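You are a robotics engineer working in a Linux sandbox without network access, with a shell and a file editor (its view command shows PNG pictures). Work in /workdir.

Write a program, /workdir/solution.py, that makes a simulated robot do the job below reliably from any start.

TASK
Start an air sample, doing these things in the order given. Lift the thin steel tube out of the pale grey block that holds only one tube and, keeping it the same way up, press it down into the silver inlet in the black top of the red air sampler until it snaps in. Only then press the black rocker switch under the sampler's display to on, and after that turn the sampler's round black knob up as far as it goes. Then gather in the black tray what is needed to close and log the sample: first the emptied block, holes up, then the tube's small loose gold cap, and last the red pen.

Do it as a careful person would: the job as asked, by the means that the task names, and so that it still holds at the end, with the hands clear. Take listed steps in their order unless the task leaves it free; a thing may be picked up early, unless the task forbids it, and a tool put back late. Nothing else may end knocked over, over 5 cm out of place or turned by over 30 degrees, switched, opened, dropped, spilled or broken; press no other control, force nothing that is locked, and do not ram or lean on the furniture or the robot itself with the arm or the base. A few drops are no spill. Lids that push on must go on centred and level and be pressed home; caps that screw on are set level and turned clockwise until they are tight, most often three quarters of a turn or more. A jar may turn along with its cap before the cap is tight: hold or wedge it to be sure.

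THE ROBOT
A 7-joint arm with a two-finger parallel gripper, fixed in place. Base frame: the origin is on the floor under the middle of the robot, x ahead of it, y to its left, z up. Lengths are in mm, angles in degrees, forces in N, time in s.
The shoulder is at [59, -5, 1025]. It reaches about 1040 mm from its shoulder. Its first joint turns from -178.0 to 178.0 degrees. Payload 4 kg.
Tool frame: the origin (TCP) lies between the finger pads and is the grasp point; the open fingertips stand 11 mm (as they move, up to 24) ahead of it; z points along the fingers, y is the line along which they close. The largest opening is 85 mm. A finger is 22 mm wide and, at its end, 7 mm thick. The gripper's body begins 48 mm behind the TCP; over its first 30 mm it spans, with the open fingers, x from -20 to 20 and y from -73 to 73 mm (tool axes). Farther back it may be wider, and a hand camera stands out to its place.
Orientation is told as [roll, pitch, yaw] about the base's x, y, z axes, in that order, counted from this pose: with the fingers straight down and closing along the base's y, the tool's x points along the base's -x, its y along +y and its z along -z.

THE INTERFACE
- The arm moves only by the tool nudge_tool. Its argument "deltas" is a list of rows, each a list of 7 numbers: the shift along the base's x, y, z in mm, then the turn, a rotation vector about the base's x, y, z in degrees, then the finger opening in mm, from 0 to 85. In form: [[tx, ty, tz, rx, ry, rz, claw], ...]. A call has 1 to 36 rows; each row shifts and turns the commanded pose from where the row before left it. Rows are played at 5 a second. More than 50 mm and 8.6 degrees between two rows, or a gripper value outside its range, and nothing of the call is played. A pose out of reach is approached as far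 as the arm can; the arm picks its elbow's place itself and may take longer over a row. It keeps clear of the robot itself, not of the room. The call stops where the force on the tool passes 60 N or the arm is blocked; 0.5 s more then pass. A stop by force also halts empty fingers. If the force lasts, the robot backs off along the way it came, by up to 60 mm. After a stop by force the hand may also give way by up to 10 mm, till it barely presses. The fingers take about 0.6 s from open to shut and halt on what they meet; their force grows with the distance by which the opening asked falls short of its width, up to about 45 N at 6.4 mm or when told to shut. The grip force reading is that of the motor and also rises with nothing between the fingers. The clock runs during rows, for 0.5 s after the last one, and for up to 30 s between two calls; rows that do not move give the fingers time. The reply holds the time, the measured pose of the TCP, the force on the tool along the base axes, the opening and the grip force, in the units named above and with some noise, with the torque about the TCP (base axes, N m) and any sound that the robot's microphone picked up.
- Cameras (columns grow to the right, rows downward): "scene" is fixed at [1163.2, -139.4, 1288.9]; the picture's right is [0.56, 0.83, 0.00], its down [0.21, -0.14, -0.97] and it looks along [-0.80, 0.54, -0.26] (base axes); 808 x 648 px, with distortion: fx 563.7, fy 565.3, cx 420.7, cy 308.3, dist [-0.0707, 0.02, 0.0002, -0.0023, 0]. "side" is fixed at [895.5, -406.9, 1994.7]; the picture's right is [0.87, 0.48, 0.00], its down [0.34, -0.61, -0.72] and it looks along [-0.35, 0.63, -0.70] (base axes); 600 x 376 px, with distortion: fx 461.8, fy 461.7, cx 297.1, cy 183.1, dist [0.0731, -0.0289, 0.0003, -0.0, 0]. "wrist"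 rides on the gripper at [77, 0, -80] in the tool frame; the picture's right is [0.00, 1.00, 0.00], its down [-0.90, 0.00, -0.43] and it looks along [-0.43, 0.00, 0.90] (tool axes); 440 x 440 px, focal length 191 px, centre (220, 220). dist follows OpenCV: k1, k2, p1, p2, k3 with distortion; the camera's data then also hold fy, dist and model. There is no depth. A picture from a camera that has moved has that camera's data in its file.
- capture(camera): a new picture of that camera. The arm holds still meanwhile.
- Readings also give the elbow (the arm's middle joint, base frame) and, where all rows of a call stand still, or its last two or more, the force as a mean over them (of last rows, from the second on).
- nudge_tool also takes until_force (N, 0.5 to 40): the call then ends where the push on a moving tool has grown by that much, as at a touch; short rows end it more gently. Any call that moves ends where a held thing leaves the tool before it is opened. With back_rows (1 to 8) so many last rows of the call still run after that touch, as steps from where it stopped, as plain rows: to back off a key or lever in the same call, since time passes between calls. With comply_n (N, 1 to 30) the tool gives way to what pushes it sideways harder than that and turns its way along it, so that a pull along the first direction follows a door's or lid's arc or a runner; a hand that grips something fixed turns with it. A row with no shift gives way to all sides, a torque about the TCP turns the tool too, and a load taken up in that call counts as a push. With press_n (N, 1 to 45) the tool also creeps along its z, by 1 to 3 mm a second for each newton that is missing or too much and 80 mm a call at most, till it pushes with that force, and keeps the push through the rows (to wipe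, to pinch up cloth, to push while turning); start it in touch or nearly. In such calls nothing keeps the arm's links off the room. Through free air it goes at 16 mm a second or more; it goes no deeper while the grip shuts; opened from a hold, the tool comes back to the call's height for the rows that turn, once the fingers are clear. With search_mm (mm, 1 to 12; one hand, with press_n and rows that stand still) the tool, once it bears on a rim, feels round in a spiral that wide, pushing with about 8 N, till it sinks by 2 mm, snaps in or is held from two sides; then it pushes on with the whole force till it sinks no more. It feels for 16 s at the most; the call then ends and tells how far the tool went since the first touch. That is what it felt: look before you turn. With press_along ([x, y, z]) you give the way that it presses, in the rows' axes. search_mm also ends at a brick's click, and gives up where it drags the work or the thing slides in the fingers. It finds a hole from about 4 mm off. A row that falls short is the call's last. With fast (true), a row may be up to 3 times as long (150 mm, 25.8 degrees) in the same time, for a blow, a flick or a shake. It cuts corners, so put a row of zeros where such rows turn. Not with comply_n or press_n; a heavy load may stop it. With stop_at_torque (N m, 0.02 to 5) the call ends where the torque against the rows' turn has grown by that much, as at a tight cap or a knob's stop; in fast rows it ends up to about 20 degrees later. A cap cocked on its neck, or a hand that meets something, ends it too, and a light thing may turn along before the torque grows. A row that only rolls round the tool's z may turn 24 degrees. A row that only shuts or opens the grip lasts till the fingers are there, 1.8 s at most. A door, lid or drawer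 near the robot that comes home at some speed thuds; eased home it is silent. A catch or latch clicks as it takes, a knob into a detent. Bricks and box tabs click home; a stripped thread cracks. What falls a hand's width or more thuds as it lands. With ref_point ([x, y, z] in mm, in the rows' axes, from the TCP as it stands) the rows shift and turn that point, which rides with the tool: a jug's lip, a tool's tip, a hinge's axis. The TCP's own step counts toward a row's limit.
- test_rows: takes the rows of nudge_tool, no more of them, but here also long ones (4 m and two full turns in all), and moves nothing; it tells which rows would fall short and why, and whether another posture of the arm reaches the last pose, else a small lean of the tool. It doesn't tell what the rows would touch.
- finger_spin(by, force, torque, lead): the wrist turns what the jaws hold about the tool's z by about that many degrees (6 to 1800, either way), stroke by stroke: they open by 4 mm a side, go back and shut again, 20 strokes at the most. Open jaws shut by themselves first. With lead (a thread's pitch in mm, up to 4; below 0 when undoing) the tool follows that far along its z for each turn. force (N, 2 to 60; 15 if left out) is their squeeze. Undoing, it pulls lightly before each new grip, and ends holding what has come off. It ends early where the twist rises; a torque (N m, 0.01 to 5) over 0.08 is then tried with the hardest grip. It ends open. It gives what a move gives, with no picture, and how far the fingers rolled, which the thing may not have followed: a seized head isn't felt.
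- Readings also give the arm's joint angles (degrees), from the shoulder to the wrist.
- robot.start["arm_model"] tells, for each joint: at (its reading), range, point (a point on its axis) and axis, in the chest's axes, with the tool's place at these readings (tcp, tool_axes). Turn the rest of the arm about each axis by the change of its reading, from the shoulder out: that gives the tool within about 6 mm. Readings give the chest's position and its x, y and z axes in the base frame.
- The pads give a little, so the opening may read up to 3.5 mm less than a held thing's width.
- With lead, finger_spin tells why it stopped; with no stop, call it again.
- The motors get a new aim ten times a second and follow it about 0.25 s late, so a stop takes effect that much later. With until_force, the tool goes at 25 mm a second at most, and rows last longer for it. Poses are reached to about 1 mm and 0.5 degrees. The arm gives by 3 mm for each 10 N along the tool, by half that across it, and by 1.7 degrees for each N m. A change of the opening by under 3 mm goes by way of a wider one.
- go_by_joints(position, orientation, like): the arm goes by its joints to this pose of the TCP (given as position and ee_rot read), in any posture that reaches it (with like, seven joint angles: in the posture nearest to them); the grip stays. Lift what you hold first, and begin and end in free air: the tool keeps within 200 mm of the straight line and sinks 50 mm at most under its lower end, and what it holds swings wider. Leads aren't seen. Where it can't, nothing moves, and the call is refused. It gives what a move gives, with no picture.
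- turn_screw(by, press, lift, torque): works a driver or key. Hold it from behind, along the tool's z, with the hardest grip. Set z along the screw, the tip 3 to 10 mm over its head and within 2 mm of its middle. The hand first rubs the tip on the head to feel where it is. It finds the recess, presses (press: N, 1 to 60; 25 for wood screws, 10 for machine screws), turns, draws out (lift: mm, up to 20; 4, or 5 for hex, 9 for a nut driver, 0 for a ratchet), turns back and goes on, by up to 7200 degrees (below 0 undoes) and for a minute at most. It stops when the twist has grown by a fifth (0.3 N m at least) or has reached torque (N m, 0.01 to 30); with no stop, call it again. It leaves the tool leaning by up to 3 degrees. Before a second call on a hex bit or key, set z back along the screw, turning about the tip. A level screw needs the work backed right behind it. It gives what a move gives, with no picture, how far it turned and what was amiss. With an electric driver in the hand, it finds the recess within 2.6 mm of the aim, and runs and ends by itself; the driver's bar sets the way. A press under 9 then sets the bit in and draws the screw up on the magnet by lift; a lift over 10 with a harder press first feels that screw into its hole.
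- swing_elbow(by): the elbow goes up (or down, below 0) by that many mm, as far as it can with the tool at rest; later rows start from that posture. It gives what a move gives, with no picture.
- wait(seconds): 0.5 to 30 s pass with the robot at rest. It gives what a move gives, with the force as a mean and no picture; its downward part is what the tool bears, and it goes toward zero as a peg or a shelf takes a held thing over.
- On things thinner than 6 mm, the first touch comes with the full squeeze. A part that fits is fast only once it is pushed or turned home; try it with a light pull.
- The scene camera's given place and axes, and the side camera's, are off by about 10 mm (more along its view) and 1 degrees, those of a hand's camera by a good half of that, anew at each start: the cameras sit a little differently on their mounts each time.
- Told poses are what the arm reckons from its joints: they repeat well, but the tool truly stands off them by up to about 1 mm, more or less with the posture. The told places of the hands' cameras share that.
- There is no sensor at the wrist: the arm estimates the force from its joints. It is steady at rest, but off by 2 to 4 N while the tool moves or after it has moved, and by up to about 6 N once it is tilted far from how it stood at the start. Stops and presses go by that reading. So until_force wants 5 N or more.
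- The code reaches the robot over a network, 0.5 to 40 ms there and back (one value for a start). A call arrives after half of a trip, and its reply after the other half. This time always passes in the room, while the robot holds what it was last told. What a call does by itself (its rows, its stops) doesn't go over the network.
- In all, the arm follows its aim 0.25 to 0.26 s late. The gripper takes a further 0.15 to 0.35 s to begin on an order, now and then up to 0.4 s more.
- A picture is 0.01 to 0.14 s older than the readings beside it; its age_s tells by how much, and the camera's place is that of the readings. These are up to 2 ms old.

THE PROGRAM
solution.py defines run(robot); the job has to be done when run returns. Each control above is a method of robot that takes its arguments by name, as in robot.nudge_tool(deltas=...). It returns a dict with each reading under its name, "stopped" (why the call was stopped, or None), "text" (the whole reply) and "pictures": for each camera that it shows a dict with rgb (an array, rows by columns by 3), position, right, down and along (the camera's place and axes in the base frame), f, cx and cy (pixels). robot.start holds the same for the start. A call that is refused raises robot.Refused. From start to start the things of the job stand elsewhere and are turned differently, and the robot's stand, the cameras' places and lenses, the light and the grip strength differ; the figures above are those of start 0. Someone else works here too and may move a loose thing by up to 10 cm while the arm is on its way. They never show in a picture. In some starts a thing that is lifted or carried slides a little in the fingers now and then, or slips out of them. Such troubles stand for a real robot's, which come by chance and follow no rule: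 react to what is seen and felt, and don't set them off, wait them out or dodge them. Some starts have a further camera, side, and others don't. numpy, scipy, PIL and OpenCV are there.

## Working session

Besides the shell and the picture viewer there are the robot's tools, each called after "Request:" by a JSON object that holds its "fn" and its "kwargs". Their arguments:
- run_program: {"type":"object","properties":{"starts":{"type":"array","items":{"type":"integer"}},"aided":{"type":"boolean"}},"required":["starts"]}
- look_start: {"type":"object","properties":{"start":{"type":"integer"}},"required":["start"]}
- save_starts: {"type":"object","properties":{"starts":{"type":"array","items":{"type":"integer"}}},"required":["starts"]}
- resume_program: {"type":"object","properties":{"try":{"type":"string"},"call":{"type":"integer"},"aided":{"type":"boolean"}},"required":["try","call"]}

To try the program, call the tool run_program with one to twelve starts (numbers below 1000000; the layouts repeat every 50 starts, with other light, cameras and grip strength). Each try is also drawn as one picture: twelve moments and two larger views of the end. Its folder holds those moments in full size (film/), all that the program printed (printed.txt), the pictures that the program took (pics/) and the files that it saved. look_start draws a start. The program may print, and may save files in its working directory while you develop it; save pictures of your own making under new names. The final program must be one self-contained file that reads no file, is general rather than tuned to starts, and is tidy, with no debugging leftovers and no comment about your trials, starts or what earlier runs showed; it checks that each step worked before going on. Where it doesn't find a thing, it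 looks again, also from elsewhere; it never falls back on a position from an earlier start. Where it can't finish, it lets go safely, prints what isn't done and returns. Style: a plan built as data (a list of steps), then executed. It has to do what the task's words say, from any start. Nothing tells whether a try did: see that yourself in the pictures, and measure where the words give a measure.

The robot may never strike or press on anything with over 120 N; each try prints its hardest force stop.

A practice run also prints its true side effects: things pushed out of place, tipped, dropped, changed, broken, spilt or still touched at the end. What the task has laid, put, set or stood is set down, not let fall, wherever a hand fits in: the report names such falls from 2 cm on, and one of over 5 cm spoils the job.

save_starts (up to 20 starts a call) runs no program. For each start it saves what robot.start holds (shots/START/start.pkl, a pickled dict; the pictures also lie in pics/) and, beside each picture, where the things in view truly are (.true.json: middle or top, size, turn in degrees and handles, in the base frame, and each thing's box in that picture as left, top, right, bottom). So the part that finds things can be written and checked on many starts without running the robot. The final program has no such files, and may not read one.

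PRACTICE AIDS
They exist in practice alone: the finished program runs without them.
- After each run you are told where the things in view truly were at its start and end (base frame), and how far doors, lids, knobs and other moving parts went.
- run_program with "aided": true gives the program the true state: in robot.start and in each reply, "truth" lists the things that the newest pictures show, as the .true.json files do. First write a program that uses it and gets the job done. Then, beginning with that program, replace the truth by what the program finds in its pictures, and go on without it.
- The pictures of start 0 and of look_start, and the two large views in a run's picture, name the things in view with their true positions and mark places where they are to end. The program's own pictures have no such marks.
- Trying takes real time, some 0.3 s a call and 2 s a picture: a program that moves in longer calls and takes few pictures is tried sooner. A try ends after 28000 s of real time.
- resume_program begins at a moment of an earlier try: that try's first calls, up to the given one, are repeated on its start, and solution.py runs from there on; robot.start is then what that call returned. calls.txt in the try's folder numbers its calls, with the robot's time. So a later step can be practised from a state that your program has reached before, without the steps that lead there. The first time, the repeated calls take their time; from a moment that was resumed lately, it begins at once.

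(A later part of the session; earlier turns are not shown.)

```bash
cd /workdir && cat parts/30_find.py parts/40_room.py
```

```text
# ---------------------------------------------------------------- the things, and finding them

BENCH = 852.0
SAMPLER_HALF, SAMPLER_HEIGHT = np.array([99.2, 69.7]), 340.0
INLET = np.array([0.0, 0.0, 346.0])
DISPLAY = np.array([0.0, -70.3, 234.0])
ROCKER = np.array([-50.0, -69.7, 174.0])
KNOB = np.array([40.5, -69.7, 174.0])
FACE = turn(X, 90)
KNOB_WIDTH, KNOB_HEIGHT, KNOB_TRAVEL = 34.0, 17.3, 180.0
HOLES = np.array([-42.0, 0.0, 42.0])
TRAY_HALF, TRAY_FLOOR = (127.5, 92.7), 4.0
TUBE_LENGTH, TUBE_WIDTH, NUT_WIDTH = 95.0, 6.0, 16.5
TUBE_FOOT = np.array([HOLES[0], 0.0, 6.0])

# edges: rows of (point, along, toward the bright side, side from which it shows) in the thing's frame;
# channel and contrast: the picture in which they show, and how strongly; share: how many of them have to match;
# cell, step and period: the grid of places and turns that is scanned.
Shape = namedtuple("Shape", "edges channel contrast share cell step period")


def edges_of(corners, spacing, margin=0.12, bright=1, seen_from=0, lean=0.0):
    """Edges of a level polygon, bright inside (1) or outside (-1), seen from within (-1), without (1) or above (0)."""
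    point, along, inward = np.moveaxis(outline(corners, spacing, margin), 1, 0)
    return np.stack([point, along, bright * (inward + lean * Z), -seen_from * inward + (seen_from == 0) * Z], 1)


def silhouette(half_y, height):
    """The far upper and the near lower edges of the block."""
    return np.vstack([edges_of(rectangle(65, half_y, height), 14, seen_from=-1), edges_of(rectangle(65, half_y, 0), 28, seen_from=1)])


def red_band():
    """The lower and the upper edges of the sampler's red case."""
    return np.vstack([edges_of(rectangle(*SAMPLER_HALF, z), 20, 0.18, bright, 1, 3.0) for z, bright in ((127.5, 1), (291.7, -1))])


HOLE_EDGES = np.vstack([edges_of(rectangle(6.3, 6.3, 30, x), 9, 0.35, -1) for x in HOLES])
DISPLAY_EDGES = edges_of(rectangle(64.5, 20.5, 0), 8, bright=-1) @ FACE.T + np.outer([1, 0, 0, 0], DISPLAY)
TRAY_EDGES = np.vstack([edges_of(rectangle(*TRAY_HALF, 50), 25, 0.2, -1, -1), edges_of(rectangle(126.5, 91.5, 0), 25, 0.2, -1, 1)])
SHAPES = {
    "sampler": Shape(red_band(), "redness", 0.7, 0.65, 8, 7.5, 180),
    "face": Shape(np.vstack([red_band(), DISPLAY_EDGES]), "redness", 0.7, 0.65, 4, 7.5, 360),
    "inlet": Shape(edges_of(hexagon(NUT_WIDTH, INLET[2]), 5, 0.3), "grey", 0.6, 0.78, 2, 15, 60),
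    "block": Shape(np.vstack([silhouette(21, 30), HOLE_EDGES]), "grey", 0.5, 0.8, 4, 6, 180),
    "tipped block": Shape(silhouette(15, 42), "grey", 0.5, 0.8, 4, 6, 180),
    "upturned block": Shape(silhouette(21, 30), "grey", 0.5, 0.85, 4, 6, 180),
    "cap": Shape(edges_of(hexagon(12, 12), 5, 0.3), "goldness", 0.35, 0.74, 3, 30, 60),
    "glaring cap": Shape(edges_of(hexagon(12, 12), 5, 0.3), "grey", 0.8, 0.74, 2, 15, 60),
    "pen": Shape(edges_of(rectangle(40.9, 4.9, 6), 9, 0.2), "redness", 0.4, 0.79, 3, 6, 180),
    "standing tube": Shape(edges_of(hexagon(11, 9), 5, 0.3), "goldness", 0.25, 0.65, 3, 30, 60),
    "lying tube": Shape(edges_of(rectangle(TUBE_LENGTH / 2, 2.2, 5), 9, 0.2), "grey", 0.4, 0.75, 3, 4, 180),
    "tray": Shape(TRAY_EDGES, "grey", 0.4, 0.73, 8, 6, 180),
}


def scan(views, shape, centre, span, count, pitch):
    """The poses within span of a centre, resting on its level, at which the shape's edges stand out most in the views."""
    edges, base = shape.edges @ turn(Y, pitch).T, centre[2] + shape.edges[:, 0, 0].max() * np.sin(np.radians(pitch))
    half, rim = int(span / shape.cell), int(np.linalg.norm(edges[:, 0, :2], axis=1).max() / shape.cell) + 3
    steps = np.arange(-half - rim, half + rim + 1) * shape.cell
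    grid = np.stack(np.meshgrid(steps + centre[0], steps + centre[1], [base], indexing="ij"), -1)[:, :, 0]
    yaws, heights = np.arange(0, 360 if pitch else shape.period, shape.step), np.round(edges[:, 0, 2])
    total, number = np.zeros((2, len(yaws), 2 * half + 1, 2 * half + 1), np.float32)

    def window(level, offset):
        i, j = np.round(offset[:2] / shape.cell).astype(int) + rim
        return level[i:i + 2 * half + 1, j:j + 2 * half + 1]

    for view, z in itertools.product(views, np.unique(heights)):
        pixels = view.project(grid + Z * z)
        level, shown = sample(getattr(view, shape.channel), pixels), view.shows(pixels)
        scale = (sample(view.grey, pixels) + 6) * np.float32(shape.contrast / 2)
        to_eye = (view.eye - window(grid, 0 * Z)).astype(np.float32)
        for k, turned in enumerate(edges[heights == z] @ turn(Z, -yaws)[:, None]):
            for point, _, bright, facing in turned:
                light, dark = point + np.outer([1, -1], unit(flat(bright))) * shape.cell
                seen = window(shown, light) & window(shown, dark)
                if facing[2] < 0.7:
                    seen &= to_eye @ facing.astype(np.float32) > point @ facing
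                rise = (window(level, light) - window(level, dark)) / (window(scale, light) + window(scale, dark))
                total[k] += np.clip(rise, -1, 1) * seen
                number[k] += seen
    total /= number + 0.3 * len(edges)
    for _ in range(count):
        k, i, j = np.unravel_index(np.argmax(total), total.shape)
        yield posed(grid[i + rim, j + rim], yaws[k], pitch)
        total[:, max(i - rim // 2, 0):i + rim // 2 + 1, max(j - rim // 2, 0):j + rim // 2 + 1] = -np.inf


# Which figures of a pose a fit may change.
ON_LEVEL, UPRIGHT, ANYHOW = np.array([[1, 1, 0, 1, 0, 0], [1, 1, 1, 1, 0, 0], [1, 1, 1, 1, 1, 1]], bool)


def fit(views, shape, first, free=ON_LEVEL):
    """Draw a pose onto the edges in the views. Returns it, the share of its edges that match, and their number."""
    figures, stiffness = np.eye(6)[free], np.array([0.02, 0.02, 0.1, 0.01, 0.1, 0.1])[free]
    change = np.zeros(len(figures))
    for reach in [2.5 * shape.cell] * int(free.all()) + [1.3 * shape.cell, 0.6 * shape.cell, 0]:
        traced, wanted = [], 0
        for view in views:
            edges = placed_edges(shape.edges, first + change @ figures)
            per_mm = view.focal / np.linalg.norm(view.eye - edges[:, 0].mean(0))
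            pixels, normal, peak = view.trace(getattr(view, shape.channel), edges, max(1.5, round(reach * per_mm)))
            seen = view.shows(pixels) & (np.sum(unit(view.eye - edges[:, 0]) * edges[:, 3], 1) > 0.02)
            found = seen & (peak > 0.15 * shape.contrast * (sample(view.grey, pixels) + 6))
            traced.append((view, shape.edges[found, 0], pixels[found], normal[found] / max(per_mm, 1)))
            wanted += seen.sum()

        def errors(guess):
            return np.concatenate([np.sum((view.project(place(points, first + guess @ figures)) - pixels) * normal, 1)
                                   for view, points, pixels, normal in traced] + [guess * stiffness])

        result = least_squares(errors, change, loss="cauchy", f_scale=0.5 + reach / 8)
        change = result.x
    matched = np.sum(np.abs(result.fun[:-len(change)]) < 1.5)
    return first + change @ figures, matched / max(wanted, 1), matched


def rod_contrast(views, start, end, radius):
    """How strongly a thin rod between two points stands out from what lies on both sides of it."""
    line, contrasts = np.linspace(start, end, 15), []
    for view in views:
        aside = np.cross(unit(start - view.eye), unit(end - start))
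        pixels = view.project(line[:, None] + np.outer([-2.3, 2.3, -0.7, -0.35, 0, 0.35, 0.7], unit(aside) * radius))
        level = np.log(sample(view.grey, pixels[view.shows(pixels).all(1)]) + 6)
        if len(level) > 7 and np.linalg.norm(aside) > 0.25:
            sides, rod = level[:, :2], level[:, 2:]
            contrasts.append(np.median(np.maximum(rod.max(1) - sides.max(1), sides.min(1) - rod.min(1))))
    return np.mean(contrasts) if contrasts else 0.0


def tube_contrast(views, foot):
    return rod_contrast(views, foot + Z * 30, foot + Z * 92, 3.2)


def nib_evidence(views, pose):
    """Above 0 where the views show the pen's dark grip and bright nib ahead of its red part, below 0 where behind it."""
    return sum(side * rod_contrast(views, *place([[side * start, 0, 5], [side * end, 0, 5]], pose), radius)
               for side in (1, -1) for start, end, radius in ((52, 68, 5), (76, 88, 3.5)))


def display_evidence(views, sampler):
    """Above 0 where the views show a display on the sampler's face, below 0 where they show plain red there."""
    points = place(DISPLAY + np.outer(np.linspace(-50, 50, 11), X), sampler)
    evidence = 0.0
    for view in views:
        pixels = view.project(points)
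        red = sample(view.redness, pixels) > 0.4 * (sample(view.grey, pixels) + 6)
        squareness = unit(view.eye - points[5]) @ heading(sampler[3] - 90)
        evidence += max(squareness, 0) * np.sum((1 - 2 * red) * view.shows(pixels))
    return evidence


def tint(views, channel, pose, *points):
    """How strongly the views show a colour at any of some points of a thing."""
    pixels = [(view, view.project(place(points, pose))) for view in views]
    return max(np.max(sample(getattr(view, channel), at) / (sample(view.grey, at) + 6) * view.shows(at)) for view, at in pixels)


def lying_tube_evidence(views, pose):
    """Above 0 where the views show a rod whose rear end is gold and that is nowhere red."""
    return min(tint(views, "goldness", pose, [-41, 0, 7]) - 0.18, 0.4 - tint(views, "redness", pose, [-15, 0, 7], [15, 0, 7], [40, 0, 7]))


def hole_evidence(views, pose, middle, normal):
    """Above 0 where the views show holes, dark or bright, in a face of the block, below 0 where they show it plain."""
    spots = [middle + X * (hole + x) + np.cross(normal, X) * y for hole in HOLES for x in (-4, 0, 4) for y in (-4, 0, 4)]
    points = place(np.array(spots)[:, None] + np.outer([0, 13, -13], X), pose)
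    evidence = 0.0
    for view in views:
        pixels, squareness = view.project(points), unit(view.eye - place(middle, pose)) @ attitude(pose) @ normal
        if squareness > 0.22 and view.shows(pixels).all():
            unevenness = np.abs(np.log(sample(view.grey, pixels) + 6) @ [2, -1, -1]).mean()
            evidence += squareness * min(unevenness - 0.12, 0.2)
    return evidence


# For things whose outline is the same when turned round: the evidence that a pose is the right way round.
LANDMARKS = {
    "sampler": display_evidence,
    "block": lambda views, pose: tube_contrast(views, place(TUBE_FOOT, pose)),
    "pen": nib_evidence,
    "glaring cap": lambda views, pose: tint(views, "goldness", pose, Z * 12) - 0.15,
    "standing tube": lambda views, pose: sorted([0, *(tube_contrast([view], pose[:3]) for view in views)])[-2] - 0.1,
    "lying tube": lying_tube_evidence,
    "tipped block": lambda views, pose: hole_evidence(views, pose, [0, -15, 21], -Y) - hole_evidence(views, pose, [0, 15, 21], Y),
    "upturned block": lambda views, pose: -hole_evidence(views, pose, [0, 0, 30], Z),
}
BLOCKS = ("block", "tipped block", "upturned block")
STRAY_TUBES = ("lying tube", "standing tube")
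# Shapes that are easily mistaken; in a wide search they count only where their landmark shows.
VAGUE = (*STRAY_TUBES, *BLOCKS[1:], "glaring cap")


def spot(views, name, near, span, tray=None, pitches=(0,)):
    """The pose of a thing that the views show within span of a place, resting on its level or in the tray, or None."""
    shape, landmark, wide = SHAPES[name], LANDMARKS.get(name), span > 50
    fits, enough = [], len(shape.edges) * (1.2 if wide and name in STRAY_TUBES else 0.35)
    overhanging = name == "lying tube" and near[2] > BENCH + 20  # and so partly seen against a pale ground
    for pitch in pitches:
        for first in [near] if leans(near) else scan(views, shape, near, span, 4 if wide else 1, pitch):
            if tray is not None and name != "tray" and not leans(first) and first[2] < BENCH + 2 * TRAY_FLOOR:
                first[2] = BENCH + TRAY_FLOOR * np.all(np.abs(local(first[:3], tray)[:2]) < TRAY_HALF)
            fits.append(fit(views, shape, first, ANYHOW if pitch else UPRIGHT if name == "inlet" else ON_LEVEL))
    for pose, share, matched in sorted(fits, key=lambda found: -found[2] * found[1] ** 2 * (0.75 if leans(found[0]) else 1)):
        if share > shape.share - 0.1 * (len(views) == 1) - 0.3 * overhanging and matched > enough:
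            if landmark:
                pose = max(pose, swung(pose, 180), key=lambda turned: landmark(views, turned))
            if not (wide and name in VAGUE) or landmark(views, pose) > 0.02:
                return pose
    return spot(views, "glaring cap", near, span, tray) if name == "cap" and span < 200 else None


def pointer_angle(view, sampler):
    """How far the white pointer on the knob is turned clockwise from straight up, or None if it does not show."""
    steps = np.arange(-17, 17.1, 0.25)
    spots = np.array([[x, y, KNOB_HEIGHT] for x in steps for y in steps if np.hypot(x, y) < 17])
    pixels = view.project(place(spots @ FACE.T + KNOB, sampler))
    pale = (sample(view.colour.min(2), pixels) - sample(np.maximum(view.redness, 0), pixels)) * view.shows(pixels)
    weights = np.maximum(pale - (pale.max() + np.median(pale)) / 2, 0)
    middle = np.average(spots[:, :2], 0, weights + 1e-9)
    spreads, directions = np.linalg.eigh(np.cov(spots[:, :2].T, aweights=weights + 1e-9))
    along = directions[:, 1] * np.sign(directions[:, 1] @ middle)
    if spreads[1] < 4 * spreads[0] or along @ middle < 3:
        return None
    return wrap(-bearing(along)) + 90


# ---------------------------------------------------------------- keeping clear

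SHOULDER = np.array([60.0, 0.0, 1025.0])
UPPER_ARM, FOREARM, HAND = 420.8, 314.3, 309.4
LEGS, FOOT_RADIUS = (80, 200, 320), 90.0

# part: (the thing it belongs to, upright prisms as (x, y, half x, half y, corner radius, bottom, top) in its frame)
SOLIDS = {
    "stand": ("robot", [(60, 0, 60, 60, 60, 700, 1075), (-58, 160, 30, 30, 30, 700, 1500), (-13, 177, 55, 95, 20, 1495, 1570)]),
    "body": ("sampler", [(0, 0, 99.2, 70.5, 24, 98, SAMPLER_HEIGHT)]),
    "knob": ("sampler", [(40, -78, 17, 9, 0, 157, 191)]),
    "rocker": ("sampler", [(-50, -76, 12, 8, 0, 154, 194)]),
    "legs": ("sampler", [(*heading(leg)[:2] * radius, 12, 12, 12, 82 - radius, 106 - radius) for leg in LEGS for radius in (90, 68, 46)]),
    "seated tube": ("sampler", [(0, 0, 6, 6, 6, SAMPLER_HEIGHT, INLET[2] + TUBE_LENGTH)]),
    "tube": ("block", [(HOLES[0], 0, 6, 6, 6, 6, 101)]),
    "standing tube": ("standing tube", [(0, 0, 6, 6, 6, 0, 95)]),
    "lying tube": ("lying tube", [(0, 0, 48, 5, 0, 0, 10)]),
    "block": ("block", [(0, 0, 65, 21, 0, 0, 30)]),
    "tipped block": ("tipped block", [(0, 0, 65, 15, 0, 0, 42)]),
    "upturned block": ("upturned block", [(0, 0, 65, 21, 0, 0, 30)]),
    "cap": ("cap", [(0, 0, 6.5, 6.5, 6.5, 0, 12)]),
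    "pen": ("pen", [(21.6, 0, 71, 6, 0, 0, 10)]),
    "tray": ("tray", [(0, side * 90, 128, 3, 0, 0, 50) for side in (-1, 1)] + [(side * 125, 0, 3, 93, 0, 0, 50) for side in (-1, 1)]),
}
# Above each height over the bench, how far from the robot the room is taken to be free; the last three hold only
# once the sampler has been found.
HEADROOM = [(0, 470), (380, 790), (0, 630), (70, 680), (110, 745)]
# How far to each side of the line from the robot to a thing the bench is taken to be free of other tall things.
ELBOW_ROOM = {"sampler": 300, "tray": 190, "cap": 160, "pen": 160, **dict.fromkeys(BLOCKS, 260), **dict.fromkeys(STRAY_TUBES, 200)}

# A piece of a planned path: tool poses, the fingers' opening, the least clearance, the parts that may be
# touched, and points (tool frame) of what is held.
Stretch = namedtuple("Stretch", "poses opening margin touching load", defaults=(2.0, (), ()))
TRANSIT = 18.0


def box_points(box, spacing):
    """Points along the twelve edges of a box."""
    lines = [np.linspace(low, high, int(abs(high - low) / spacing) + 2) for low, high in np.transpose(box)]
    points = np.array(list(itertools.product(*lines)))
    return points[(np.isclose(points, box[0]) | np.isclose(points, box[1])).sum(1) >= 2]


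def box_of(name):
    x, y, half_x, half_y, _, bottom, top = SOLIDS[name][1][0]
    return np.array([[x - half_x, y - half_y, bottom], [x + half_x, y + half_y, top]])


@functools.lru_cache(maxsize=None)
def hand_spheres(opening):
    """Spheres (x, y, z, radius) in the tool frame that stand for the hand, from the fingertips to the wrist."""
    faces = [face for part in finger_parts(opening)[:4] for face in (*part, part.mean(0))]
    fingers = [[*point, 0] for face in faces for point in outline(face, 10, 0)[:, 0]]
    fittings = [[[-53, -16, -126], [-30, 16, -88]], [[62, -15, -122], [97, 15, -78]], [[30, -45, -170], [78, 45, -142]]]
    camera = [[*point, 3] for box in fittings for point in box_points(box, 22)]
    return np.unique(fingers + camera + [[0, 0, z, 42] for z in range(-105, -290, -23)] + [[0, 0, -HAND, 64]], axis=0)


def elbow_place(wrist, swivel):
    """Where the elbow is for a place of the wrist, swung by an angle from its highest place."""
    distance = np.linalg.norm(wrist - SHOULDER, axis=-1, keepdims=True)
    out = (wrist - SHOULDER) / distance
    along = (UPPER_ARM ** 2 - FOREARM ** 2 + distance ** 2) / (2 * distance)
    up = unit(Z - out * out[..., 2:])
    aside = up * np.cos(np.radians(swivel)) + np.cross(out, up) * np.sin(np.radians(swivel))
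    return SHOULDER + out * along + aside * np.sqrt(np.maximum(UPPER_ARM ** 2 - along ** 2, 1))


def ease(tool):
    """How far within the arm's reach tool poses are: 0 at the limit, 1 with room to spare."""
    wrist = tool.backed(HAND).at
    distance = np.linalg.norm(wrist - SHOULDER, axis=-1)
    straight = np.max([np.sum(unit(wrist - elbow_place(wrist, swivel)) * tool.axes[..., 2], -1) for swivel in (-35, 0, 35)], 0)
    bend = np.degrees(np.arccos(np.clip(straight, -1, 1)))
    return np.minimum(np.min([(726 - distance) / 80, (distance - 255) / 60, (113 - bend) / 25], 0), 1)


class Room:
    """The poses of the things as last seen and before they were moved, the parts known to be absent, and the free space."""

    def __init__(self, things=(), homes=(), absent=()):
        self.things, self.homes, self.absent = dict(things, robot=posed(0 * Z)), dict(homes), set(absent)

    def having(self, name, pose):
        """The room as it would be with a thing at another pose."""
        return Room({**self.things, name: pose}, self.homes, self.absent)

    def free_space(self, points):
        """How deep points lie in the space near the robot, on the way to a thing of the job or high above the bench."""
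        xs, ys, heights = np.moveaxis(points - at_height(SHOULDER, BENCH), -1, 0)
        radii = np.hypot(xs, ys)
        depths = [np.minimum(heights - height, radius - radii) for height, radius in HEADROOM[:5 if "sampler" in self.things else 2]]
        for name, pose in [(name, poses[name]) for poses in (self.things, self.homes) for name in poses.keys() & ELBOW_ROOM]:
            line = flat(pose[:3] - SHOULDER)
            along = unit(line)
            reached = np.clip(xs * along[0] + ys * along[1], 0, line @ along - ELBOW_ROOM[name] / 5)
            depths.append(ELBOW_ROOM[name] - np.hypot(xs - reached * along[0], ys - reached * along[1]))
        return np.minimum(np.max(depths, 0), heights)

    def clearance(self, points, radii, touching=()):
        """The least gap between spheres and the room, for each set of them."""
        gaps = self.free_space(points)
        for part, (owner, prisms) in SOLIDS.items():
            if owner not in self.things or part in touching or part in self.absent:
                continue
            inside = local(points, self.things[owner])
            reach = max(np.hypot(x, y) + np.hypot(half_x, half_y) for x, y, half_x, half_y, *_ in prisms) + 30 + radii
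            near = (np.hypot(inside[..., 0], inside[..., 1]) < reach) & (inside[..., 2] < max(p[-1] for p in prisms) + 30 + radii)
            xs, ys, zs = inside[near].T
            for x, y, half_x, half_y, corner, bottom, top in prisms:
                dx, dy = np.abs(xs - x) - half_x + corner, np.abs(ys - y) - half_y + corner
                level = np.hypot(np.maximum(dx, 0), np.maximum(dy, 0)) + np.minimum(np.maximum(dx, dy), 0) - corner
                upright = np.maximum(bottom - zs, zs - top)
                gap = np.hypot(np.maximum(level, 0), np.maximum(upright, 0)) + np.minimum(np.maximum(level, upright), 0)
                gaps[near] = np.minimum(gaps[near], gap)
        return (gaps - radii).min(-1)

    def hand_gaps(self, tool, stretch):
        spheres = hand_spheres(round(stretch.opening))
        if len(stretch.load):
            spheres = np.vstack([spheres, np.column_stack([stretch.load, np.zeros(len(stretch.load))])])
        return self.clearance(tool.carries(spheres[:, :3]), spheres[:, 3], stretch.touching)

    def admits(self, start, stretches):
        """A quick test of a path with the hand alone."""
        paths = []
        for stretch in stretches:
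            paths.append(glide([start, *stretch.poses], 20, 8))
            start = stretch.poses[-1]
        return (all(ease(path).min() > 0 for path in paths)
                and all(roomy(self.hand_gaps(path, stretch), stretch.margin) for path, stretch in zip(paths, stretches)))


def roomy(gaps, margin):
    """Whether a path keeps its margin; it may begin and end closer to things, if it gets clear of them."""
    ramp = 1.5 * np.arange(len(gaps)) - 1
    wanted = np.min([np.full(len(gaps), margin), gaps[0] + ramp, max(gaps[-1], min(margin, 6) + 1) + ramp[::-1]], 0)
    return bool(np.all(gaps >= wanted))
```

```bash
cd /workdir && cat parts/60_ways.py
```

```text
# ---------------------------------------------------------------- ways to handle the things
#
# A way is a start pose and the stretches that follow it, worked out from the things' poses and a few choices.
# The lists of choices hold the easiest first.

Way = namedtuple("Way", "start stretches")
TUBE_GRIP = 64.0
TUBES = ("tube", "seated tube", *STRAY_TUBES)

# height: of the fingertips above the thing's underside; period: of its symmetry; spots: where along it it may be
# gripped; leans and skews: how far the hand may be turned off it, about a level and an upright axis, since it lines
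# up with the fingers; slots: its possible places in the tray, as (x, y, yaw).
Item = namedtuple("Item", "width height period spots openings leans skews slots", defaults=((0,), (0,), ()))
ITEMS = {
    "block": Item(42, 8.0, 180, (0, 25, -25), (62, 51), leans=(0, 12, -12, 22, -22),
                  slots=[(0, 32, 0), (0, -32, 0), (58, 0, 90), (-58, 0, 90)]),
    "tipped block": Item(30, 22.0, 180, (0, 25, -25), (50, 39)),
    "upturned block": Item(42, 8.0, 180, (0, 25, -25), (62, 51)),
    "cap": Item(11, 2.5, 60, (0, 7, -7), (36, 20), skews=(0, 28), slots=[(x, 0, yaw) for x in (90, -90, 45, -45) for yaw in (30, 0)]),
    "pen": Item(10, 2.0, 180, (14, -8, 36, -28, 56), (32, 19),
                slots=[(0, y, 0) for y in (38, -38, 55, -55)] + [(x, 0, 90) for x in (15, -15, 60, -60)]),
    "lying tube": Item(TUBE_WIDTH, 0.3, 180, (8, -15, 30), (30, 18), skews=(0, 30, -30, 55, -55),
                       slots=[(0, 0, yaw) for yaw in range(0, 180, 30)]),
}


class Grip(namedtuple("Grip", "side tilt lean skew spot opening")):
    @property
    def point(self):
        return heading(self.side % 180) * self.spot


def ranked(cost, *options):
    return sorted(itertools.product(*options), key=lambda choice: cost(*choice))


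def outward(point):
    return bearing(point[:3] - SHOULDER)


def stepped_back(tool, back, up):
    return tool.shifted(Z * up - unit(flat(tool.axes[:, 2])) * back)


def fingertips_at(point, azimuth, tilt, opening):
    """The tool with the lowest edge of its fingertips at a point."""
    axes = aim(azimuth, tilt)
    return Tool(point + axes @ [11, 0, -fingertip(opening)], axes)


def pinch(azimuth, tilt, width, height):
    """The tool gripping a low thing that stands at the origin, with its fingertips at a height."""
    return fingertips_at(Z * height + heading(azimuth) * (19 * np.sin(np.radians(tilt)) ** 2 - 11), azimuth, tilt, width)


def on_face(tool, control, sampler):
    """A tool pose given over a control as if the sampler's face were level, in the base frame."""
    return Tool(FACE @ tool.at + control, FACE @ tool.axes).placed(sampler)


def seating(things, held, at_inlet, rise, lifted):
    """The stretches that take the tube on to the inlet, seat it and leave it; held is the tool's pose on the tube."""
    inlet = place(INLET, things["sampler"])
    seat = held.placed(posed(inlet, outward(inlet) + at_inlet))
    above, load = seat.shifted(Z * 35), (np.linspace(0 * Z, Z * TUBE_LENGTH, 6) - held.at) @ held.axes
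    via = Tool(at_height(above.at + rise * (lifted[-1].at - above.at), above.at[2] + 10), above.axes)
    return [Stretch([*lifted, via, above], TUBE_WIDTH, 14, TUBES, load),
            Stretch([seat], TUBE_WIDTH, 2, TUBES),
            Stretch([stepped_back(seat, 110, 25)], 40, 2, TUBES)]


def tube_way(things, tilt, at_foot, at_inlet, rise, away):
    """Grip the upright tube from the side, carry it upright and seat it."""
    foot, lift = (things["standing tube"][:3], 15) if "standing tube" in things else (place(TUBE_FOOT, things["block"]), 45)
    held = Tool(Z * TUBE_GRIP, aim(0, tilt)).backed(6)
    grasp = held.placed(posed(foot, outward(foot) + at_foot))
    clear = grasp.shifted(Z * (lift + 10) + heading(bearing(foot - things["sampler"][:3])) * away)
    return Way(stepped_back(grasp, 100, 30), [
        Stretch([grasp], 40, 2, TUBES),
        Stretch([grasp.shifted(Z * lift)], TUBE_WIDTH, 2, TUBES),
        *seating(things, held, at_inlet, rise, [clear, clear.shifted(Z * (60 - lift))])])


TUBE_CHOICES = ranked(lambda tilt, at_foot, at_inlet, rise, away: 2 * abs(tilt - 72) + abs(at_foot) + abs(at_inlet) + 30 * rise + away,
                      (70, 80, 60, 50), (0, 20, -20, 40, -40, 60, -60), (0, 20, -20), (0.5, 0.75, 1, 1.2), (0, 70))


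def lying_tube_way(things, tilt, at_inlet, rise, away):
    """Pinch the lying tube from above, raise it with its gold end down and seat it."""
    pose, sampler = things["lying tube"], things["sampler"]
    held = Tool(Z * TUBE_GRIP, aim(0, tilt)).backed(fingertip(TUBE_WIDTH) - 3.2 + 11 * abs(np.cos(np.radians(tilt))))
    grasp = held.turned(Y, 91, 0 * Z).shifted([-TUBE_LENGTH / 2, 0, 5]).placed(pose)
    clear = grasp.shifted(Z * 80 + heading(bearing(pose - sampler)) * away)
    turned = clear.turned(Z, wrap(outward(sampler) + at_inlet - pose[3]), clear.at).shifted(Z * 40)
    return Way(grasp.backed(105), [
        Stretch([grasp], 26, 0, TUBES),
        Stretch([grasp.shifted(Z * 70)], TUBE_WIDTH, 0, TUBES),
        *seating(things, held, at_inlet, rise, [clear, turned])])


LYING_TUBE_CHOICES = ranked(lambda tilt, at_inlet, rise, away: 3 * abs(tilt - 86) + abs(at_inlet) + 30 * rise + away / 5,
                            (86, 78, 70, 94, 102), (0, 25, -25), (0.6, 1, 1.3), (0, 80))


def nut_way(things, swing, flat_side, tilt, home, room):
    """Grip the nut of the inlet by two of its flats and walk the sampler round, rocking it onto one foot at a time."""
    sampler, own = things["sampler"], ["body", "seated tube"]
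    azimuth, count = sampler[3] + flat_side, int(abs(swing) / 10) + 1
    grasp = fingertips_at(place(INLET - Z * 6, sampler) + heading(azimuth) * 3, azimuth, tilt, NUT_WIDTH)
    held, walk, stride = grasp.within(sampler), [grasp], swing / count

    def pivoted(leg):
        return posed(place((heading(leg) - heading(leg + stride)) * FOOT_RADIUS, sampler), sampler[3] + stride)

    for _ in range(count):
        leg = min(LEGS, key=lambda leg: np.linalg.norm(pivoted(leg)[:2] - home[:2]))
        foot = place(heading(leg) * FOOT_RADIUS, sampler)
        rocked = walk[-1].turned(heading(sampler[3] + leg + 90), 2, foot)
        sampler = pivoted(leg)
        walk += [rocked, rocked.turned(Z, stride, foot), held.placed(sampler)]
    return Way(grasp.shifted(Z * 30).backed(room), [
        Stretch([grasp.shifted(Z * 10), grasp], 36, 2, own),
        Stretch(walk, 36, 2, own),
        Stretch([walk[-1].shifted(Z * 10), walk[-1].shifted(Z * 30).backed(room)], 36, 2, own)])


def nut_choices(sampler, swing, home):
    def cost(part, flat_side, tilt, _, room):
        return 3 * abs(swing - part) + abs(wrap(sampler[3] + flat_side + part / 2 - outward(sampler))) + abs(tilt - 55) - room / 2

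    return ranked(cost, {np.clip(swing, -most, most) for most in (90, 60, 30, 15)}, range(0, 360, 60), (55, 60, 48), [home], (90, 55))


def rocker_way(things, azimuth, tilt, room):
    """Push the upper end of the rocker in with the shut fingertips."""
    def at_depth(height):
        edge = Y * (7 + 7 * abs(np.cos(np.radians(azimuth))))
        return on_face(fingertips_at(edge + Z * height, azimuth, tilt, 0), ROCKER, things["sampler"])

    return Way(at_depth(24 + room / 2).backed(30 + room / 2), [
        Stretch([at_depth(24)], 0, 4), Stretch([at_depth(9)], 0, 4, ["rocker"]), Stretch([at_depth(24)], 0, 4, ["rocker"])])


ROCKER_CHOICES = ranked(lambda azimuth, tilt, room: abs(azimuth + 90) / 3 + abs(tilt - 30) - room / 4,
                        range(-195, 16, 15), (15, 30, 45, 55, 63, 70, 75), (80, 10))


def knob_grip(things, azimuth, tilt):
    return on_face(pinch(azimuth, tilt, KNOB_WIDTH, 4.5 + tilt / 22), KNOB, things["sampler"])


def knob_way(things, azimuth, tilt, stroke, room):
    """Reach round the knob and go through one clockwise stroke."""
    arc = [knob_grip(things, azimuth - angle, tilt) for angle in np.linspace(0, stroke, stroke // 5 + 1)]
    out = heading(things["sampler"][3] - 90) * (10 + room / 2)
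    return Way(arc[0].backed(45 + room / 4).shifted(out), [Stretch([arc[0].backed(30), arc[0]], 48, 2, ["knob"]), Stretch(arc, 48, 2, ["knob"])])


KNOB_CHOICES = ranked(lambda azimuth, tilt, stroke, room: tilt / 3 - stroke - room / 4,
                      range(-180, 180, 12), (0, 20, 40, 55, 65, 72, 78, 84), (95, 64, 38, 24), (80, 0))


def in_slot(tray, name, slot, end):
    yaw = tray[3] + slot[2] + end
    return posed(place([*slot[:2], TRAY_FLOOR], tray) - heading(yaw) * box_of(name)[:, 0].mean(), yaw)


def lies_in(tray, name, pose):
    return np.all(np.abs(local(place(corners_of(box_of(name)), pose), tray)[:, :2]) < TRAY_HALF)


def holding(name, grip):
    """The tool's pose in the frame of a thing that it holds."""
    return pinch(grip.side, grip.tilt, ITEMS[name].width, ITEMS[name].height).shifted(grip.point)


def pick_way(things, name, grip):
    """Grip a thing from above and lift it."""
    item = ITEMS[name]
    grasp = holding(name, grip).turned(heading(grip.side), grip.lean, Z * 15).turned(Z, grip.skew, grip.point)
    grasp = grasp.shifted(Z * 0.4 * abs(grip.lean)).placed(things[name])
    return Way(grasp.backed(105), [
        Stretch([grasp], grip.opening + 0.6 * abs(grip.skew), min(1.5 - item.height * 0.1, item.height - 0.5)),
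        Stretch([grasp.shifted(Z * (72 + abs(grip.lean) / 2))], item.width, 1, [name])])


def grips_for(room, name, worst=np.inf):
    """The grips, up to some awkwardness, for which there is room round a thing."""
    item = ITEMS[name]
    options = itertools.product(range(0, 360, item.period), (0, 18, 36, 50), item.leans, item.skews, item.spots, item.openings)
    grips = [grip for grip in itertools.starmap(Grip, options) if awkwardness(name, grip) <= worst]
    return [grip for grip in grips if room.admits(*pick_way(room.things, name, grip))]


def awkwardness(name, grip):
    item = ITEMS[name]
    off_middle = (item.spots.index(grip.spot) + 1) // 2
    return grip.tilt + 4 * abs(grip.lean) + 2 * abs(grip.skew) + 23 * off_middle + 2 * (item.openings[0] - grip.opening)


def carry_way(things, name, grip, hover, release, pull, dip=0):
    """Pick a thing up, carry it, bent toward the robot by pull and lower by dip away from the tray, and let go of it."""
    start, (reach, lift) = pick_way(things, name, grip)
    held, width = holding(name, grip), ITEMS[name].width
    load, lifted = (box_points(box_of(name), 12) - held.at) @ held.axes, lift.poses[-1]
    via = lifted.shifted((0.3 - pull / 700) * (hover[0].at - lifted.at) - heading(outward(things[name])) * pull)
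    path = glide([lifted, via, hover[0]], 29, 6.9)
    beside_tray = (np.abs(local(path.carries(load), things["tray"])[..., :2]) - TRAY_HALF).max(-1).min(-1)
    lifted, *onward = map(Tool, path.at - np.outer(np.clip(beside_tray - 35, 0, dip), Z), path.axes)
    return Way(start, [
        reach,
        lift._replace(poses=[lifted]),
        Stretch([*onward, *hover[1:]], width, 12, [name], load),
        Stretch([release], width + 14, 3, [name], load + Z @ release.axes * 2),
        Stretch([release.backed(110)], width + 14, 3, [name])])


def gather_way(things, name, grip, slot, end, pull, dip):
    release = holding(name, grip).placed(in_slot(things["tray"], name, slot, end))
    return carry_way(things, name, grip, [release.shifted(Z * 70)], release, pull, dip)


def gather_choices(room, name):
    """The choices for a thing, by how little the hand leans and turns and how much room it has."""
    item, pose, tray = ITEMS[name], room.things[name], room.things["tray"]
    to_thing, to_tray = outward(pose), outward(tray)
    others = [local(room.things[other][:3], tray)[:2] for other in (room.things.keys() & ITEMS) - {name}]
    end_first = 90 * np.argmax(np.abs(local(pose[:3], tray)[:2]) - TRAY_HALF)  # the block is steadiest crossing the rim so
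    drawbacks = {slot: 2 * rank + 25 * (name == "block" and slot[2] != end_first)
                 + sum(max(60 - np.linalg.norm(other - slot[:2]), 0) for other in others) for rank, slot in enumerate(item.slots)}

    def cost(_, grip, slot, end, pull, dip):
        first, last = pose[3] + grip.side, tray[3] + slot[2] + end + grip.side
        turning = abs(wrap(first - to_thing)) + abs(wrap(last - to_tray)) + abs(wrap(last - first))
        return turning / 8 + awkwardness(name, grip) + drawbacks[slot] + pull / 4 - dip / 3

    return ranked(cost, [name], grips_for(room, name), item.slots, range(0, 360, item.period), (0, 70, 140, 210), (44, 0))


def roll_way(things, name, grip, home, yaw, pull):
    """Stand the tipped block on a long edge, past its balance, so that it rolls holes up onto its old place."""
    _, half, top = box_of(name)[1]
    edge = home[:3] - heading(yaw + 90) * top / 2
    level = holding(name, grip).placed(posed(edge - heading(yaw + 90) * half, yaw))
    release = level.turned(heading(yaw), -bearing([top / 2, half]) - 11, edge).shifted(Z * 2)
    return carry_way(things, name, grip, [level.shifted(Z * 70), release.shifted(Z * 45)], release, pull)


def home_way(things, name, grip, home, yaw, pull):
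    """Take a thing back to its old place."""
    release = holding(name, grip).placed(posed(home[:3] + Z * 2, yaw))
    return carry_way(things, name, grip, [release.shifted(Z * 70)], release, pull)


def home_choices(room, name, home, yaws):
    """The choices that take a thing to its old place, turned to one of some yaws, the earlier ones first."""
    return ranked(lambda _, grip, __, yaw, pull: awkwardness(name, grip) + 8 * yaws.index(yaw) + pull / 4,
                  [name], grips_for(room, name), [home], yaws, (0, 100, 200))


def flip_way(things, name, grip, swing):
    """Turn the upturned block over its end, past its balance, so that it comes down holes up where it lay."""
    (half, _, top), pose = box_of(name)[1], things[name]
    ahead = heading(pose[3] + grip.side + swing)
    edge = pose[:3] + ahead * half
    level = holding(name, grip).placed(posed(edge + ahead * half - Z * top, pose[3] + swing + 180))
    release = level.turned(np.cross(ahead, Z), 90 + bearing([half, top / 2]) + 11, edge).shifted(Z * 3)
    raised = holding(name, grip).placed(pose).shifted(Z * 130)
    return carry_way(things, name, grip, [raised, release.shifted(Z * 70)], release, 0)


FLIP_CHOICES = [("upturned block", Grip(side, tilt, 0, 0, spot, opening), swing)
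                for tilt in (50, 36) for opening in (62, 51) for side, spot in ((0, -30), (180, 30)) for swing in (8, -8)]


def drag_way(things, name, shift, side, tilt, lean):
    """Rest the shut fingertips on top of a thing and draw it along."""
    top, pose = Z * box_of(name)[1, 2], things[name]
    touch = fingertips_at(top - heading(side) * 11 * (tilt == 0), side, tilt, 0).turned(heading(side), lean, top).placed(pose)
    load = (place(box_points(box_of(name), 5) + 3 * Z, pose) - touch.at) @ touch.axes
    return Way(touch.backed(105), [
        Stretch([touch], 0, 0.5, [name]),
        Stretch([touch.shifted(shift)], 0, 0.5, [name], load),
        Stretch([touch.shifted(shift).backed(60)], 0, 0.5, [name])])


def drag_choices(room, name):
    """The choices that draw a thing to where there is room for an easy grip."""
    pose = room.things[name]
    shifts = [heading(outward(pose) + aside) * length for length in (35, 70) for aside in (0, 45, -45, 90, -90, 135, -135, 180)]
    hands = ranked(lambda side, tilt, lean: tilt + 2 * abs(lean) + abs(wrap(pose[3] + side - outward(pose))) / 8,
                   range(0, 360, 90), (0, 18, 36), (0, 20, -20, 35, -35))
    return ((name, shift, *hand) for shift in shifts if grips_for(room.having(name, pose + posed(shift)), name, 18) for hand in hands)


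def survey_poses(stations):
    return [Tool(at_height(SHOULDER + heading(azimuth) * radius, z), aim(azimuth, tilt)) for azimuth, radius, z, tilt in stations]


SURVEYS = [survey_poses([(-5, 330, 1280, 32), (35, 330, 1280, 32), (70, 330, 1280, 32),
                         (75, 420, 1280, 58), (40, 420, 1280, 58), (5, 420, 1280, 58)]),
           survey_poses([(-40, 400, 1200, 40), (-5, 400, 1130, 45), (25, 400, 1130, 45), (55, 400, 1130, 45),
                         (85, 430, 1200, 55), (105, 430, 1280, 50)])]


def lookouts(name, pose):
    """Tool poses from which a thing and its surroundings show, from different sides."""
    if name == "sampler":
        height, stations = 200, [(35, 65, 300), (-35, 65, 300), (15, 50, 330), (-15, 50, 330), (50, 70, 260), (-50, 70, 260)]
    elif name == "inlet":
        height, stations = INLET[2], [(25, 55, 110), (-25, 55, 110), (0, 65, 130), (40, 65, 130), (-40, 65, 130)]
    else:
        height, stations = 0, [(25, 35, 230), (-25, 35, 230), (0, 15, 200), (50, 45, 200), (-50, 45, 200), (0, 50, 280)]
    return [Tool(pose[:3] + Z * height, aim(outward(pose) + aside, tilt)).backed(distance) for aside, tilt, distance in stations]
```

```bash
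cd /workdir && cat parts/50_arm.py; cat dev/x9.py; cat dev/jobof.py dev/r.py
```

```text
# ---------------------------------------------------------------- the arm

class Chain:
    """The arm's kinematics, to rehearse moves before they are made."""

    def __init__(self, start):
        model, chest = start["arm_model"], np.array(start["chest position"])
        self.rest, self.limits = np.array(model["at"]), np.array(model["range"]) + [3, -3]
        self.pivots, self.hinges = np.array(model["point"]) + chest, unit(model["axis"])
        self.tool = Tool(np.array(model["tcp"]) + chest, Rotation.from_matrix(np.transpose(model["tool_axes"])).as_matrix())
        self.cross = np.cross(np.eye(3), self.hinges[:, None])

    def forward(self, joints):
        """The tool's pose, and the joints' pivots and hinges, for one posture or a stack of them."""
        angles = np.radians(joints - self.rest)[..., None, None]
        steps = np.eye(3) + np.sin(angles) * self.cross + (1 - np.cos(angles)) * (self.cross @ self.cross)
        links = np.diff(np.vstack([self.pivots, self.tool.at]), axis=0)
        turned = np.stack(list(itertools.accumulate(np.moveaxis(steps, -3, 0), np.matmul)), -3)
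        spans = (turned @ links[..., None])[..., 0]
        ends = self.pivots[0] + np.cumsum(spans, -2)
        return Tool(ends[..., -1, :], turned[..., -1, :, :] @ self.tool.axes), ends - spans, (turned @ self.hinges[..., None])[..., 0]

    def follow(self, joints, path, rounds=2):
        """The postures along a stack of tool poses, with the least joint motion, or None where the arm can't follow."""
        postures = []
        for at, axes in zip(*path):
            before = joints
            for _ in range(rounds):
                tool, pivots, hinges = self.forward(joints)
                error = np.r_[(at - tool.at) / 1000, np.cross(tool.axes.T, axes.T).sum(0) / 2]
                jacobian = np.hstack([np.cross(hinges, tool.at - pivots) / 1000, hinges])
                joints = joints + np.degrees(jacobian @ np.linalg.solve(jacobian.T @ jacobian + 1e-5 * np.eye(6), error))
            beyond = np.maximum(self.limits[:, 0] - joints, joints - self.limits[:, 1])
            nearing = np.abs(joints - self.limits.mean(1)) > np.abs(before - self.limits.mean(1)) + 0.5
            if np.abs(error).max() > 0.004 or np.abs(joints - before).max() > 15 or np.any((beyond > 3) | (beyond > 0) & nearing):
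                return None
            postures.append(joints)
        return np.array(postures)

    def postures(self, tool):
        """Postures that put the tool at a pose, those with a high elbow first."""
        def variants(axes):
            first, middle, last = Rotation.from_matrix(axes).as_euler("ZYZ", degrees=True)
            return wrap(np.array([[first, middle, last], [first + 180, -middle, last + 180]]))

        wrist = tool.backed(HAND).at
        for swivel in (0, 20, -20, 40, -40):
            elbow = elbow_place(wrist, swivel)
            upper, fore = unit(elbow - SHOULDER), unit(wrist - elbow)
            hinge = unit(np.cross(upper, fore))
            shoulder = min(variants(np.column_stack([np.cross(hinge, upper), hinge, upper])), key=lambda angles: abs(angles[2]))
            wrists = variants(np.array([np.cross(hinge, fore), hinge, fore]) @ tool.axes @ turn(Z, 180))
            for angles in sorted(wrists, key=lambda angles: abs(angles[0]) + abs(angles[2])):
                guess = np.r_[shoulder * [1, 1, -1], np.degrees(np.arccos(upper @ fore)), angles * [-1, 1, -1]]
                found = self.follow(guess, Tool(tool.at[None], tool.axes[None]), 4)
                if found is not None and self.allows(found[0]):
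                    yield found[0]

    def allows(self, joints):
        return np.all((joints > self.limits[:, 0]) & (joints < self.limits[:, 1]))

    def gaps(self, room, postures, stretch):
        """The clearance of the hand and of the links in each posture."""
        tool, pivots, _ = self.forward(postures)
        shares = np.linspace(0.45, 2, 12)[:, None]
        shoulder, elbow, wrist = (pivots[:, None, joint] for joint in (1, 3, 5))
        links = shoulder + np.minimum(shares, 1) * (elbow - shoulder) + np.maximum(shares - 1, 0) * (wrist - elbow)
        return np.minimum(room.hand_gaps(tool, stretch), room.clearance(links, 55.0))

    def rehearse(self, room, joints, stretches):
        """The posture at the end of a path, or None if the arm can't follow it or comes too close to something."""
        for stretch in stretches:
            postures = self.follow(joints, glide([self.forward(joints)[0], *stretch.poses], 14, 4))
            if postures is None or not roomy(self.gaps(room, postures, stretch), stretch.margin):
                return None
            joints = postures[-1]
        return joints

    def route(self, room, start, goal, opening, random):
        """Postures through which the joints can go straight from one posture to another, or None."""
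        stretch = Stretch((), opening)

        def clear(a, b):
            return roomy(self.gaps(room, np.linspace(a, b, int(np.abs((b - a) * [3, 3, 2, 2, 1, 1, 0.5]).max() / 4) + 2), stretch), TRANSIT)

        if clear(start, goal):
            return [goal]
        trees = [[[start]], [[goal]]]
        for side in [0, 1] * 70:
            branch = trees[side][random.integers(len(trees[side])) * random.integers(2)]
            upright = [0, -18 * np.sign(branch[-1][1]), 0, -5, 0, 0, 0]
            via = branch[-1] + random.normal(upright, [12, 12, 8, 15, 15, 20, 10])
            if not (self.allows(via) and self.gaps(room, via[None], stretch)[0] > TRANSIT and clear(branch[-1], via)):
                continue
            trees[side].append(branch + [via])
            for other in trees[1 - side][:-4:-1]:
                if clear(via, other[-1]):
                    whole = branch + [via] + other[::-1]
                    return (whole[::-1] if side else whole)[1:]
        return None


class Arm:
    """The robot's arm, with the pose that it was last told and its last readings."""

    def __init__(self, robot, room):
        self.robot, self.room, self.chain = robot, room, Chain(robot.start)
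        self.random = np.random.default_rng(0)
        self.opening, self.sounds = 85.0, []
        self.note(robot.start)
        self.told = self.tool

    def note(self, reply):
        self.tool = Tool(np.array(reply["position"], float),
                         Rotation.from_euler("xyz", reply["ee_rot"], degrees=True).as_matrix() @ FINGERS_DOWN)
        self.joints, self.width, self.stopped = np.array(reply["joint angles"], float), reply["width"], reply["stopped"]
        for line in reply["text"].splitlines():
            if line.startswith("heard"):
                self.sounds += re.findall("snap|pop|click", line)

    def rows(self, poses, step, angle):
        path = glide([self.told, *poses], step, angle)
        shifts, spins = np.diff(path.at, axis=0), twist(path.axes[:-1], path.axes[1:])
        return np.column_stack([shifts, spins, np.full(len(shifts), self.opening)]).tolist()

    def move(self, *poses, step=35, angle=7, **limits):
        """Move through poses. With a limit on force, tell whether something held the hand up."""
        rows = self.rows(poses, step, angle)
        for first in range(0, len(rows), 36):
            self.note(self.robot.nudge_tool(deltas=rows[first:first + 36], **limits))
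            if self.stopped:
                break
        short = np.linalg.norm(self.tool.at - poses[-1].at) > 12 or np.linalg.norm(twist(self.tool.axes, poses[-1].axes)) > 6
        self.told = self.tool if self.stopped or short else poses[-1]
        if limits and ("as was asked" in self.stopped if self.stopped else short):
            return True
        if self.stopped or short:
            raise Trouble(self.stopped or "the arm fell short of its goal")
        return False

    def grip(self, opening):
        """Open or shut the fingers, and return the width at which they halt."""
        self.opening = float(opening)
        self.note(self.robot.nudge_tool(deltas=[[0, 0, 0, 0, 0, 0, self.opening]] * 2))
        if self.stopped:
            self.told = self.tool
        return self.width

    def can(self, stretches, joints=None):
        return self.chain.rehearse(self.room, self.joints if joints is None else joints, stretches) is not None

    def in_reach(self, poses):
        rows = self.rows(poses, 1000, 60)
        return len(rows) > 36 or "fall short" not in self.robot.test_rows(deltas=rows)["text"]

    def swing(self, route):
        """Go by the joints through postures, in pieces so short that the way between them is known."""
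        for goal in route:
            pieces = int(np.abs(goal - self.joints)[:6].max() / 30) + 1
            for joints in np.linspace(self.joints, goal, pieces + 1)[1:]:
                tool = self.chain.forward(joints)[0]
                angles = Rotation.from_matrix(tool.axes @ FINGERS_DOWN).as_euler("xyz", degrees=True)
                try:
                    self.note(self.robot.go_by_joints(position=tool.at.tolist(), orientation=angles.tolist(), like=joints.tolist()))
                except self.robot.Refused:
                    return False
                self.told = self.tool if self.stopped else tool
                if self.stopped:
                    raise Trouble(self.stopped)
                if np.abs(self.joints - joints).max() > 20:
                    return False
        return True

    def postures_for(self, room, start, stretches):
        """Postures with the tool at a pose, from which the arm can follow a path."""
        there = Stretch((), stretches[0].opening if stretches else self.opening)
        if room.admits(start, stretches) and room.hand_gaps(start, there) > 8:
            for joints in self.chain.postures(start):
                if self.chain.gaps(room, joints[None], there)[0] > 8 and self.chain.rehearse(room, joints, stretches) is not None:
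                    yield joints

    def go(self, start, stretches=()):
        """Take the empty hand to a pose, in a posture from which it can follow a path. Tell whether it got there."""
        transit = Stretch([start], self.opening, TRANSIT)
        if self.room.admits(start, stretches) and self.can([transit, *stretches]) and self.in_reach([start]):
            self.move(start)
            if self.can(stretches):
                return True
        for joints in itertools.islice(self.postures_for(self.room, start, stretches), 3):
            route = self.chain.route(self.room, self.joints, joints, self.opening, self.random)
            if route and self.swing(route) and self.can(stretches):
                return True
        return False




# the block is turned upside down on purpose, then left somewhere
def _upturn(job):
    name = "upturned block"; home = job.homes["block"] = job.things["block"]
    real = Job.confirm; Job.confirm = lambda *a, **k: None
    job.things[name] = job.things.pop("block")
    yaws = [y for y in home[3] + np.arange(0, 360, 20) if job.would_open(name, posed(home[:3], y), flip_way, FLIP_CHOICES)]
    if not job.would_open(name, job.things[name], flip_way, FLIP_CHOICES):
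        job.set_block_down(name, home_way, home_choices(job.room, name, home, yaws)); job.things[name] = job.things.pop("block")
    job.set_block_down(name, flip_way, FLIP_CHOICES)
    Job.confirm = real
    print("after the flip on purpose:", [k for k in BLOCKS if k in job.things])
    if name in job.things:
        tray = job.things["tray"]; k = int(tray[0]) % 2
        spot_ = posed(at_height(tray[:3] + heading(outward(tray) + 100) * 215, BENCH)) if k else posed(at_height(tray[:3], BENCH + 4))
        try: job.set_block_down(name, home_way, home_choices(job.room, name, spot_, list(tray[3] + np.arange(20, 380, 40))))
        except Trouble as t: print("not moved", t); job.let_go()
        print("left", [(k, np.round(job.things[k]).tolist()) for k in BLOCKS if k in job.things])
PLAN[:] = [PLAN[0], PLAN[2], Step("upturn", _upturn), PLAN[6]]
exec(open('/workdir/dev/r.py').read())
import re
def job_of(run):
    l=[l for l in open(f'/workdir/runs/{run}/trace.txt') if l.startswith('   ')]
    class R: start=pickle.load(open(f'/workdir/runs/{run}/calls.pkl','rb'))[0]
    job=Job(R); rd=lambda l:{k.strip():np.r_[eval(v),0,0][:6] for k,v in re.findall(r'([a-z ]+)=(\[[^]]*\])',l)}
    job.things.update(rd(l[-1])); job.homes.update(rd(l[0])); job.room.absent={'tube'}
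    return job
def why(job,way):
    start,st=way; s=start; out=[]
    for x in st:
        path=glide([s,*x.poses],20,8); g=job.room.hand_gaps(path,x); out.append((round(float(ease(path).min()),2),round(float(g.min()),1),int(roomy(g,x.margin)))); s=x.poses[-1]
    return out
exec(open('/workdir/dev/lib.py').read())
def run_views(run):
    start,calls=pickle.load(open(f'/workdir/runs/{run}/calls.pkl','rb'))
    def views(mount):
        out=[]
        for i,(n,k,r) in enumerate(calls):
            if n=='wait': w=r['width']
            if n=='capture': out.append(View(r['pictures']['wrist'],w,mount)); out[-1].call=i+1
        return out
    import os
    f=f'/workdir/runs/{run}/mount.npy'
    if not os.path.exists(f): np.save(f,calibrate(views(np.zeros(6))[:6]))
    return views(np.load(f))
def show(V,ks,cols=4,s=1,g=0.7,overlay=None,crop=None):
    ims=[]
    for k in ks:
        im=bgr(V[k],g,s)
        for name,pose in (overlay or []): dots(im,V[k].project(place(SHAPES[name].edges[:,0],np.array(pose,float))),(0,255,0),s,1)
        if crop: im=im[int(crop[1]*s):int(crop[3]*s),int(crop[0]*s):int(crop[2]*s)]
        ims.append(im)
    mont(ims,cols,'/workdir/dev/a.png',labels=list(ks))
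```

```bash
cd /workdir && cat runs/042_start0/printed.txt | head -40; cat dev/tr.sh; grep -n "capture" runs/042_start0/trace.txt | tail -60 | cut -c1-100 | head -70
```

```text
after the flip on purpose: ['upturned block']
left [('tipped block', [474.0, 396.0, 852.0, 144.0, 0.0, 0.0])]
put the block in the tray: the tipped block is not where it was
put the block in the tray: the tipped block is not where it was
put the block in the tray: the tipped block is not where it was
put the block in the tray: the tipped block is not where it was
put the block in the tray: the tipped block is not where it was
put the block in the tray: the tipped block is not where it was
put the block in the tray: the tipped block is not where it was
put the block in the tray: the block is not where it was
The job is done.
#!/bin/bash
# compact trace: tr.sh RUN [from-pattern] [lines]
sed -E 's/ T=\[[^]]*\]//; s/ q=\[[^]]*\]//; s/, /,/g; s/ +$//' /workdir/runs/$1/trace.txt | grep -v " go_by .*w=[0-9.]*$" | grep -A${3:-1000} -m1 -- "${2:-==}" | cut -c1-190
```

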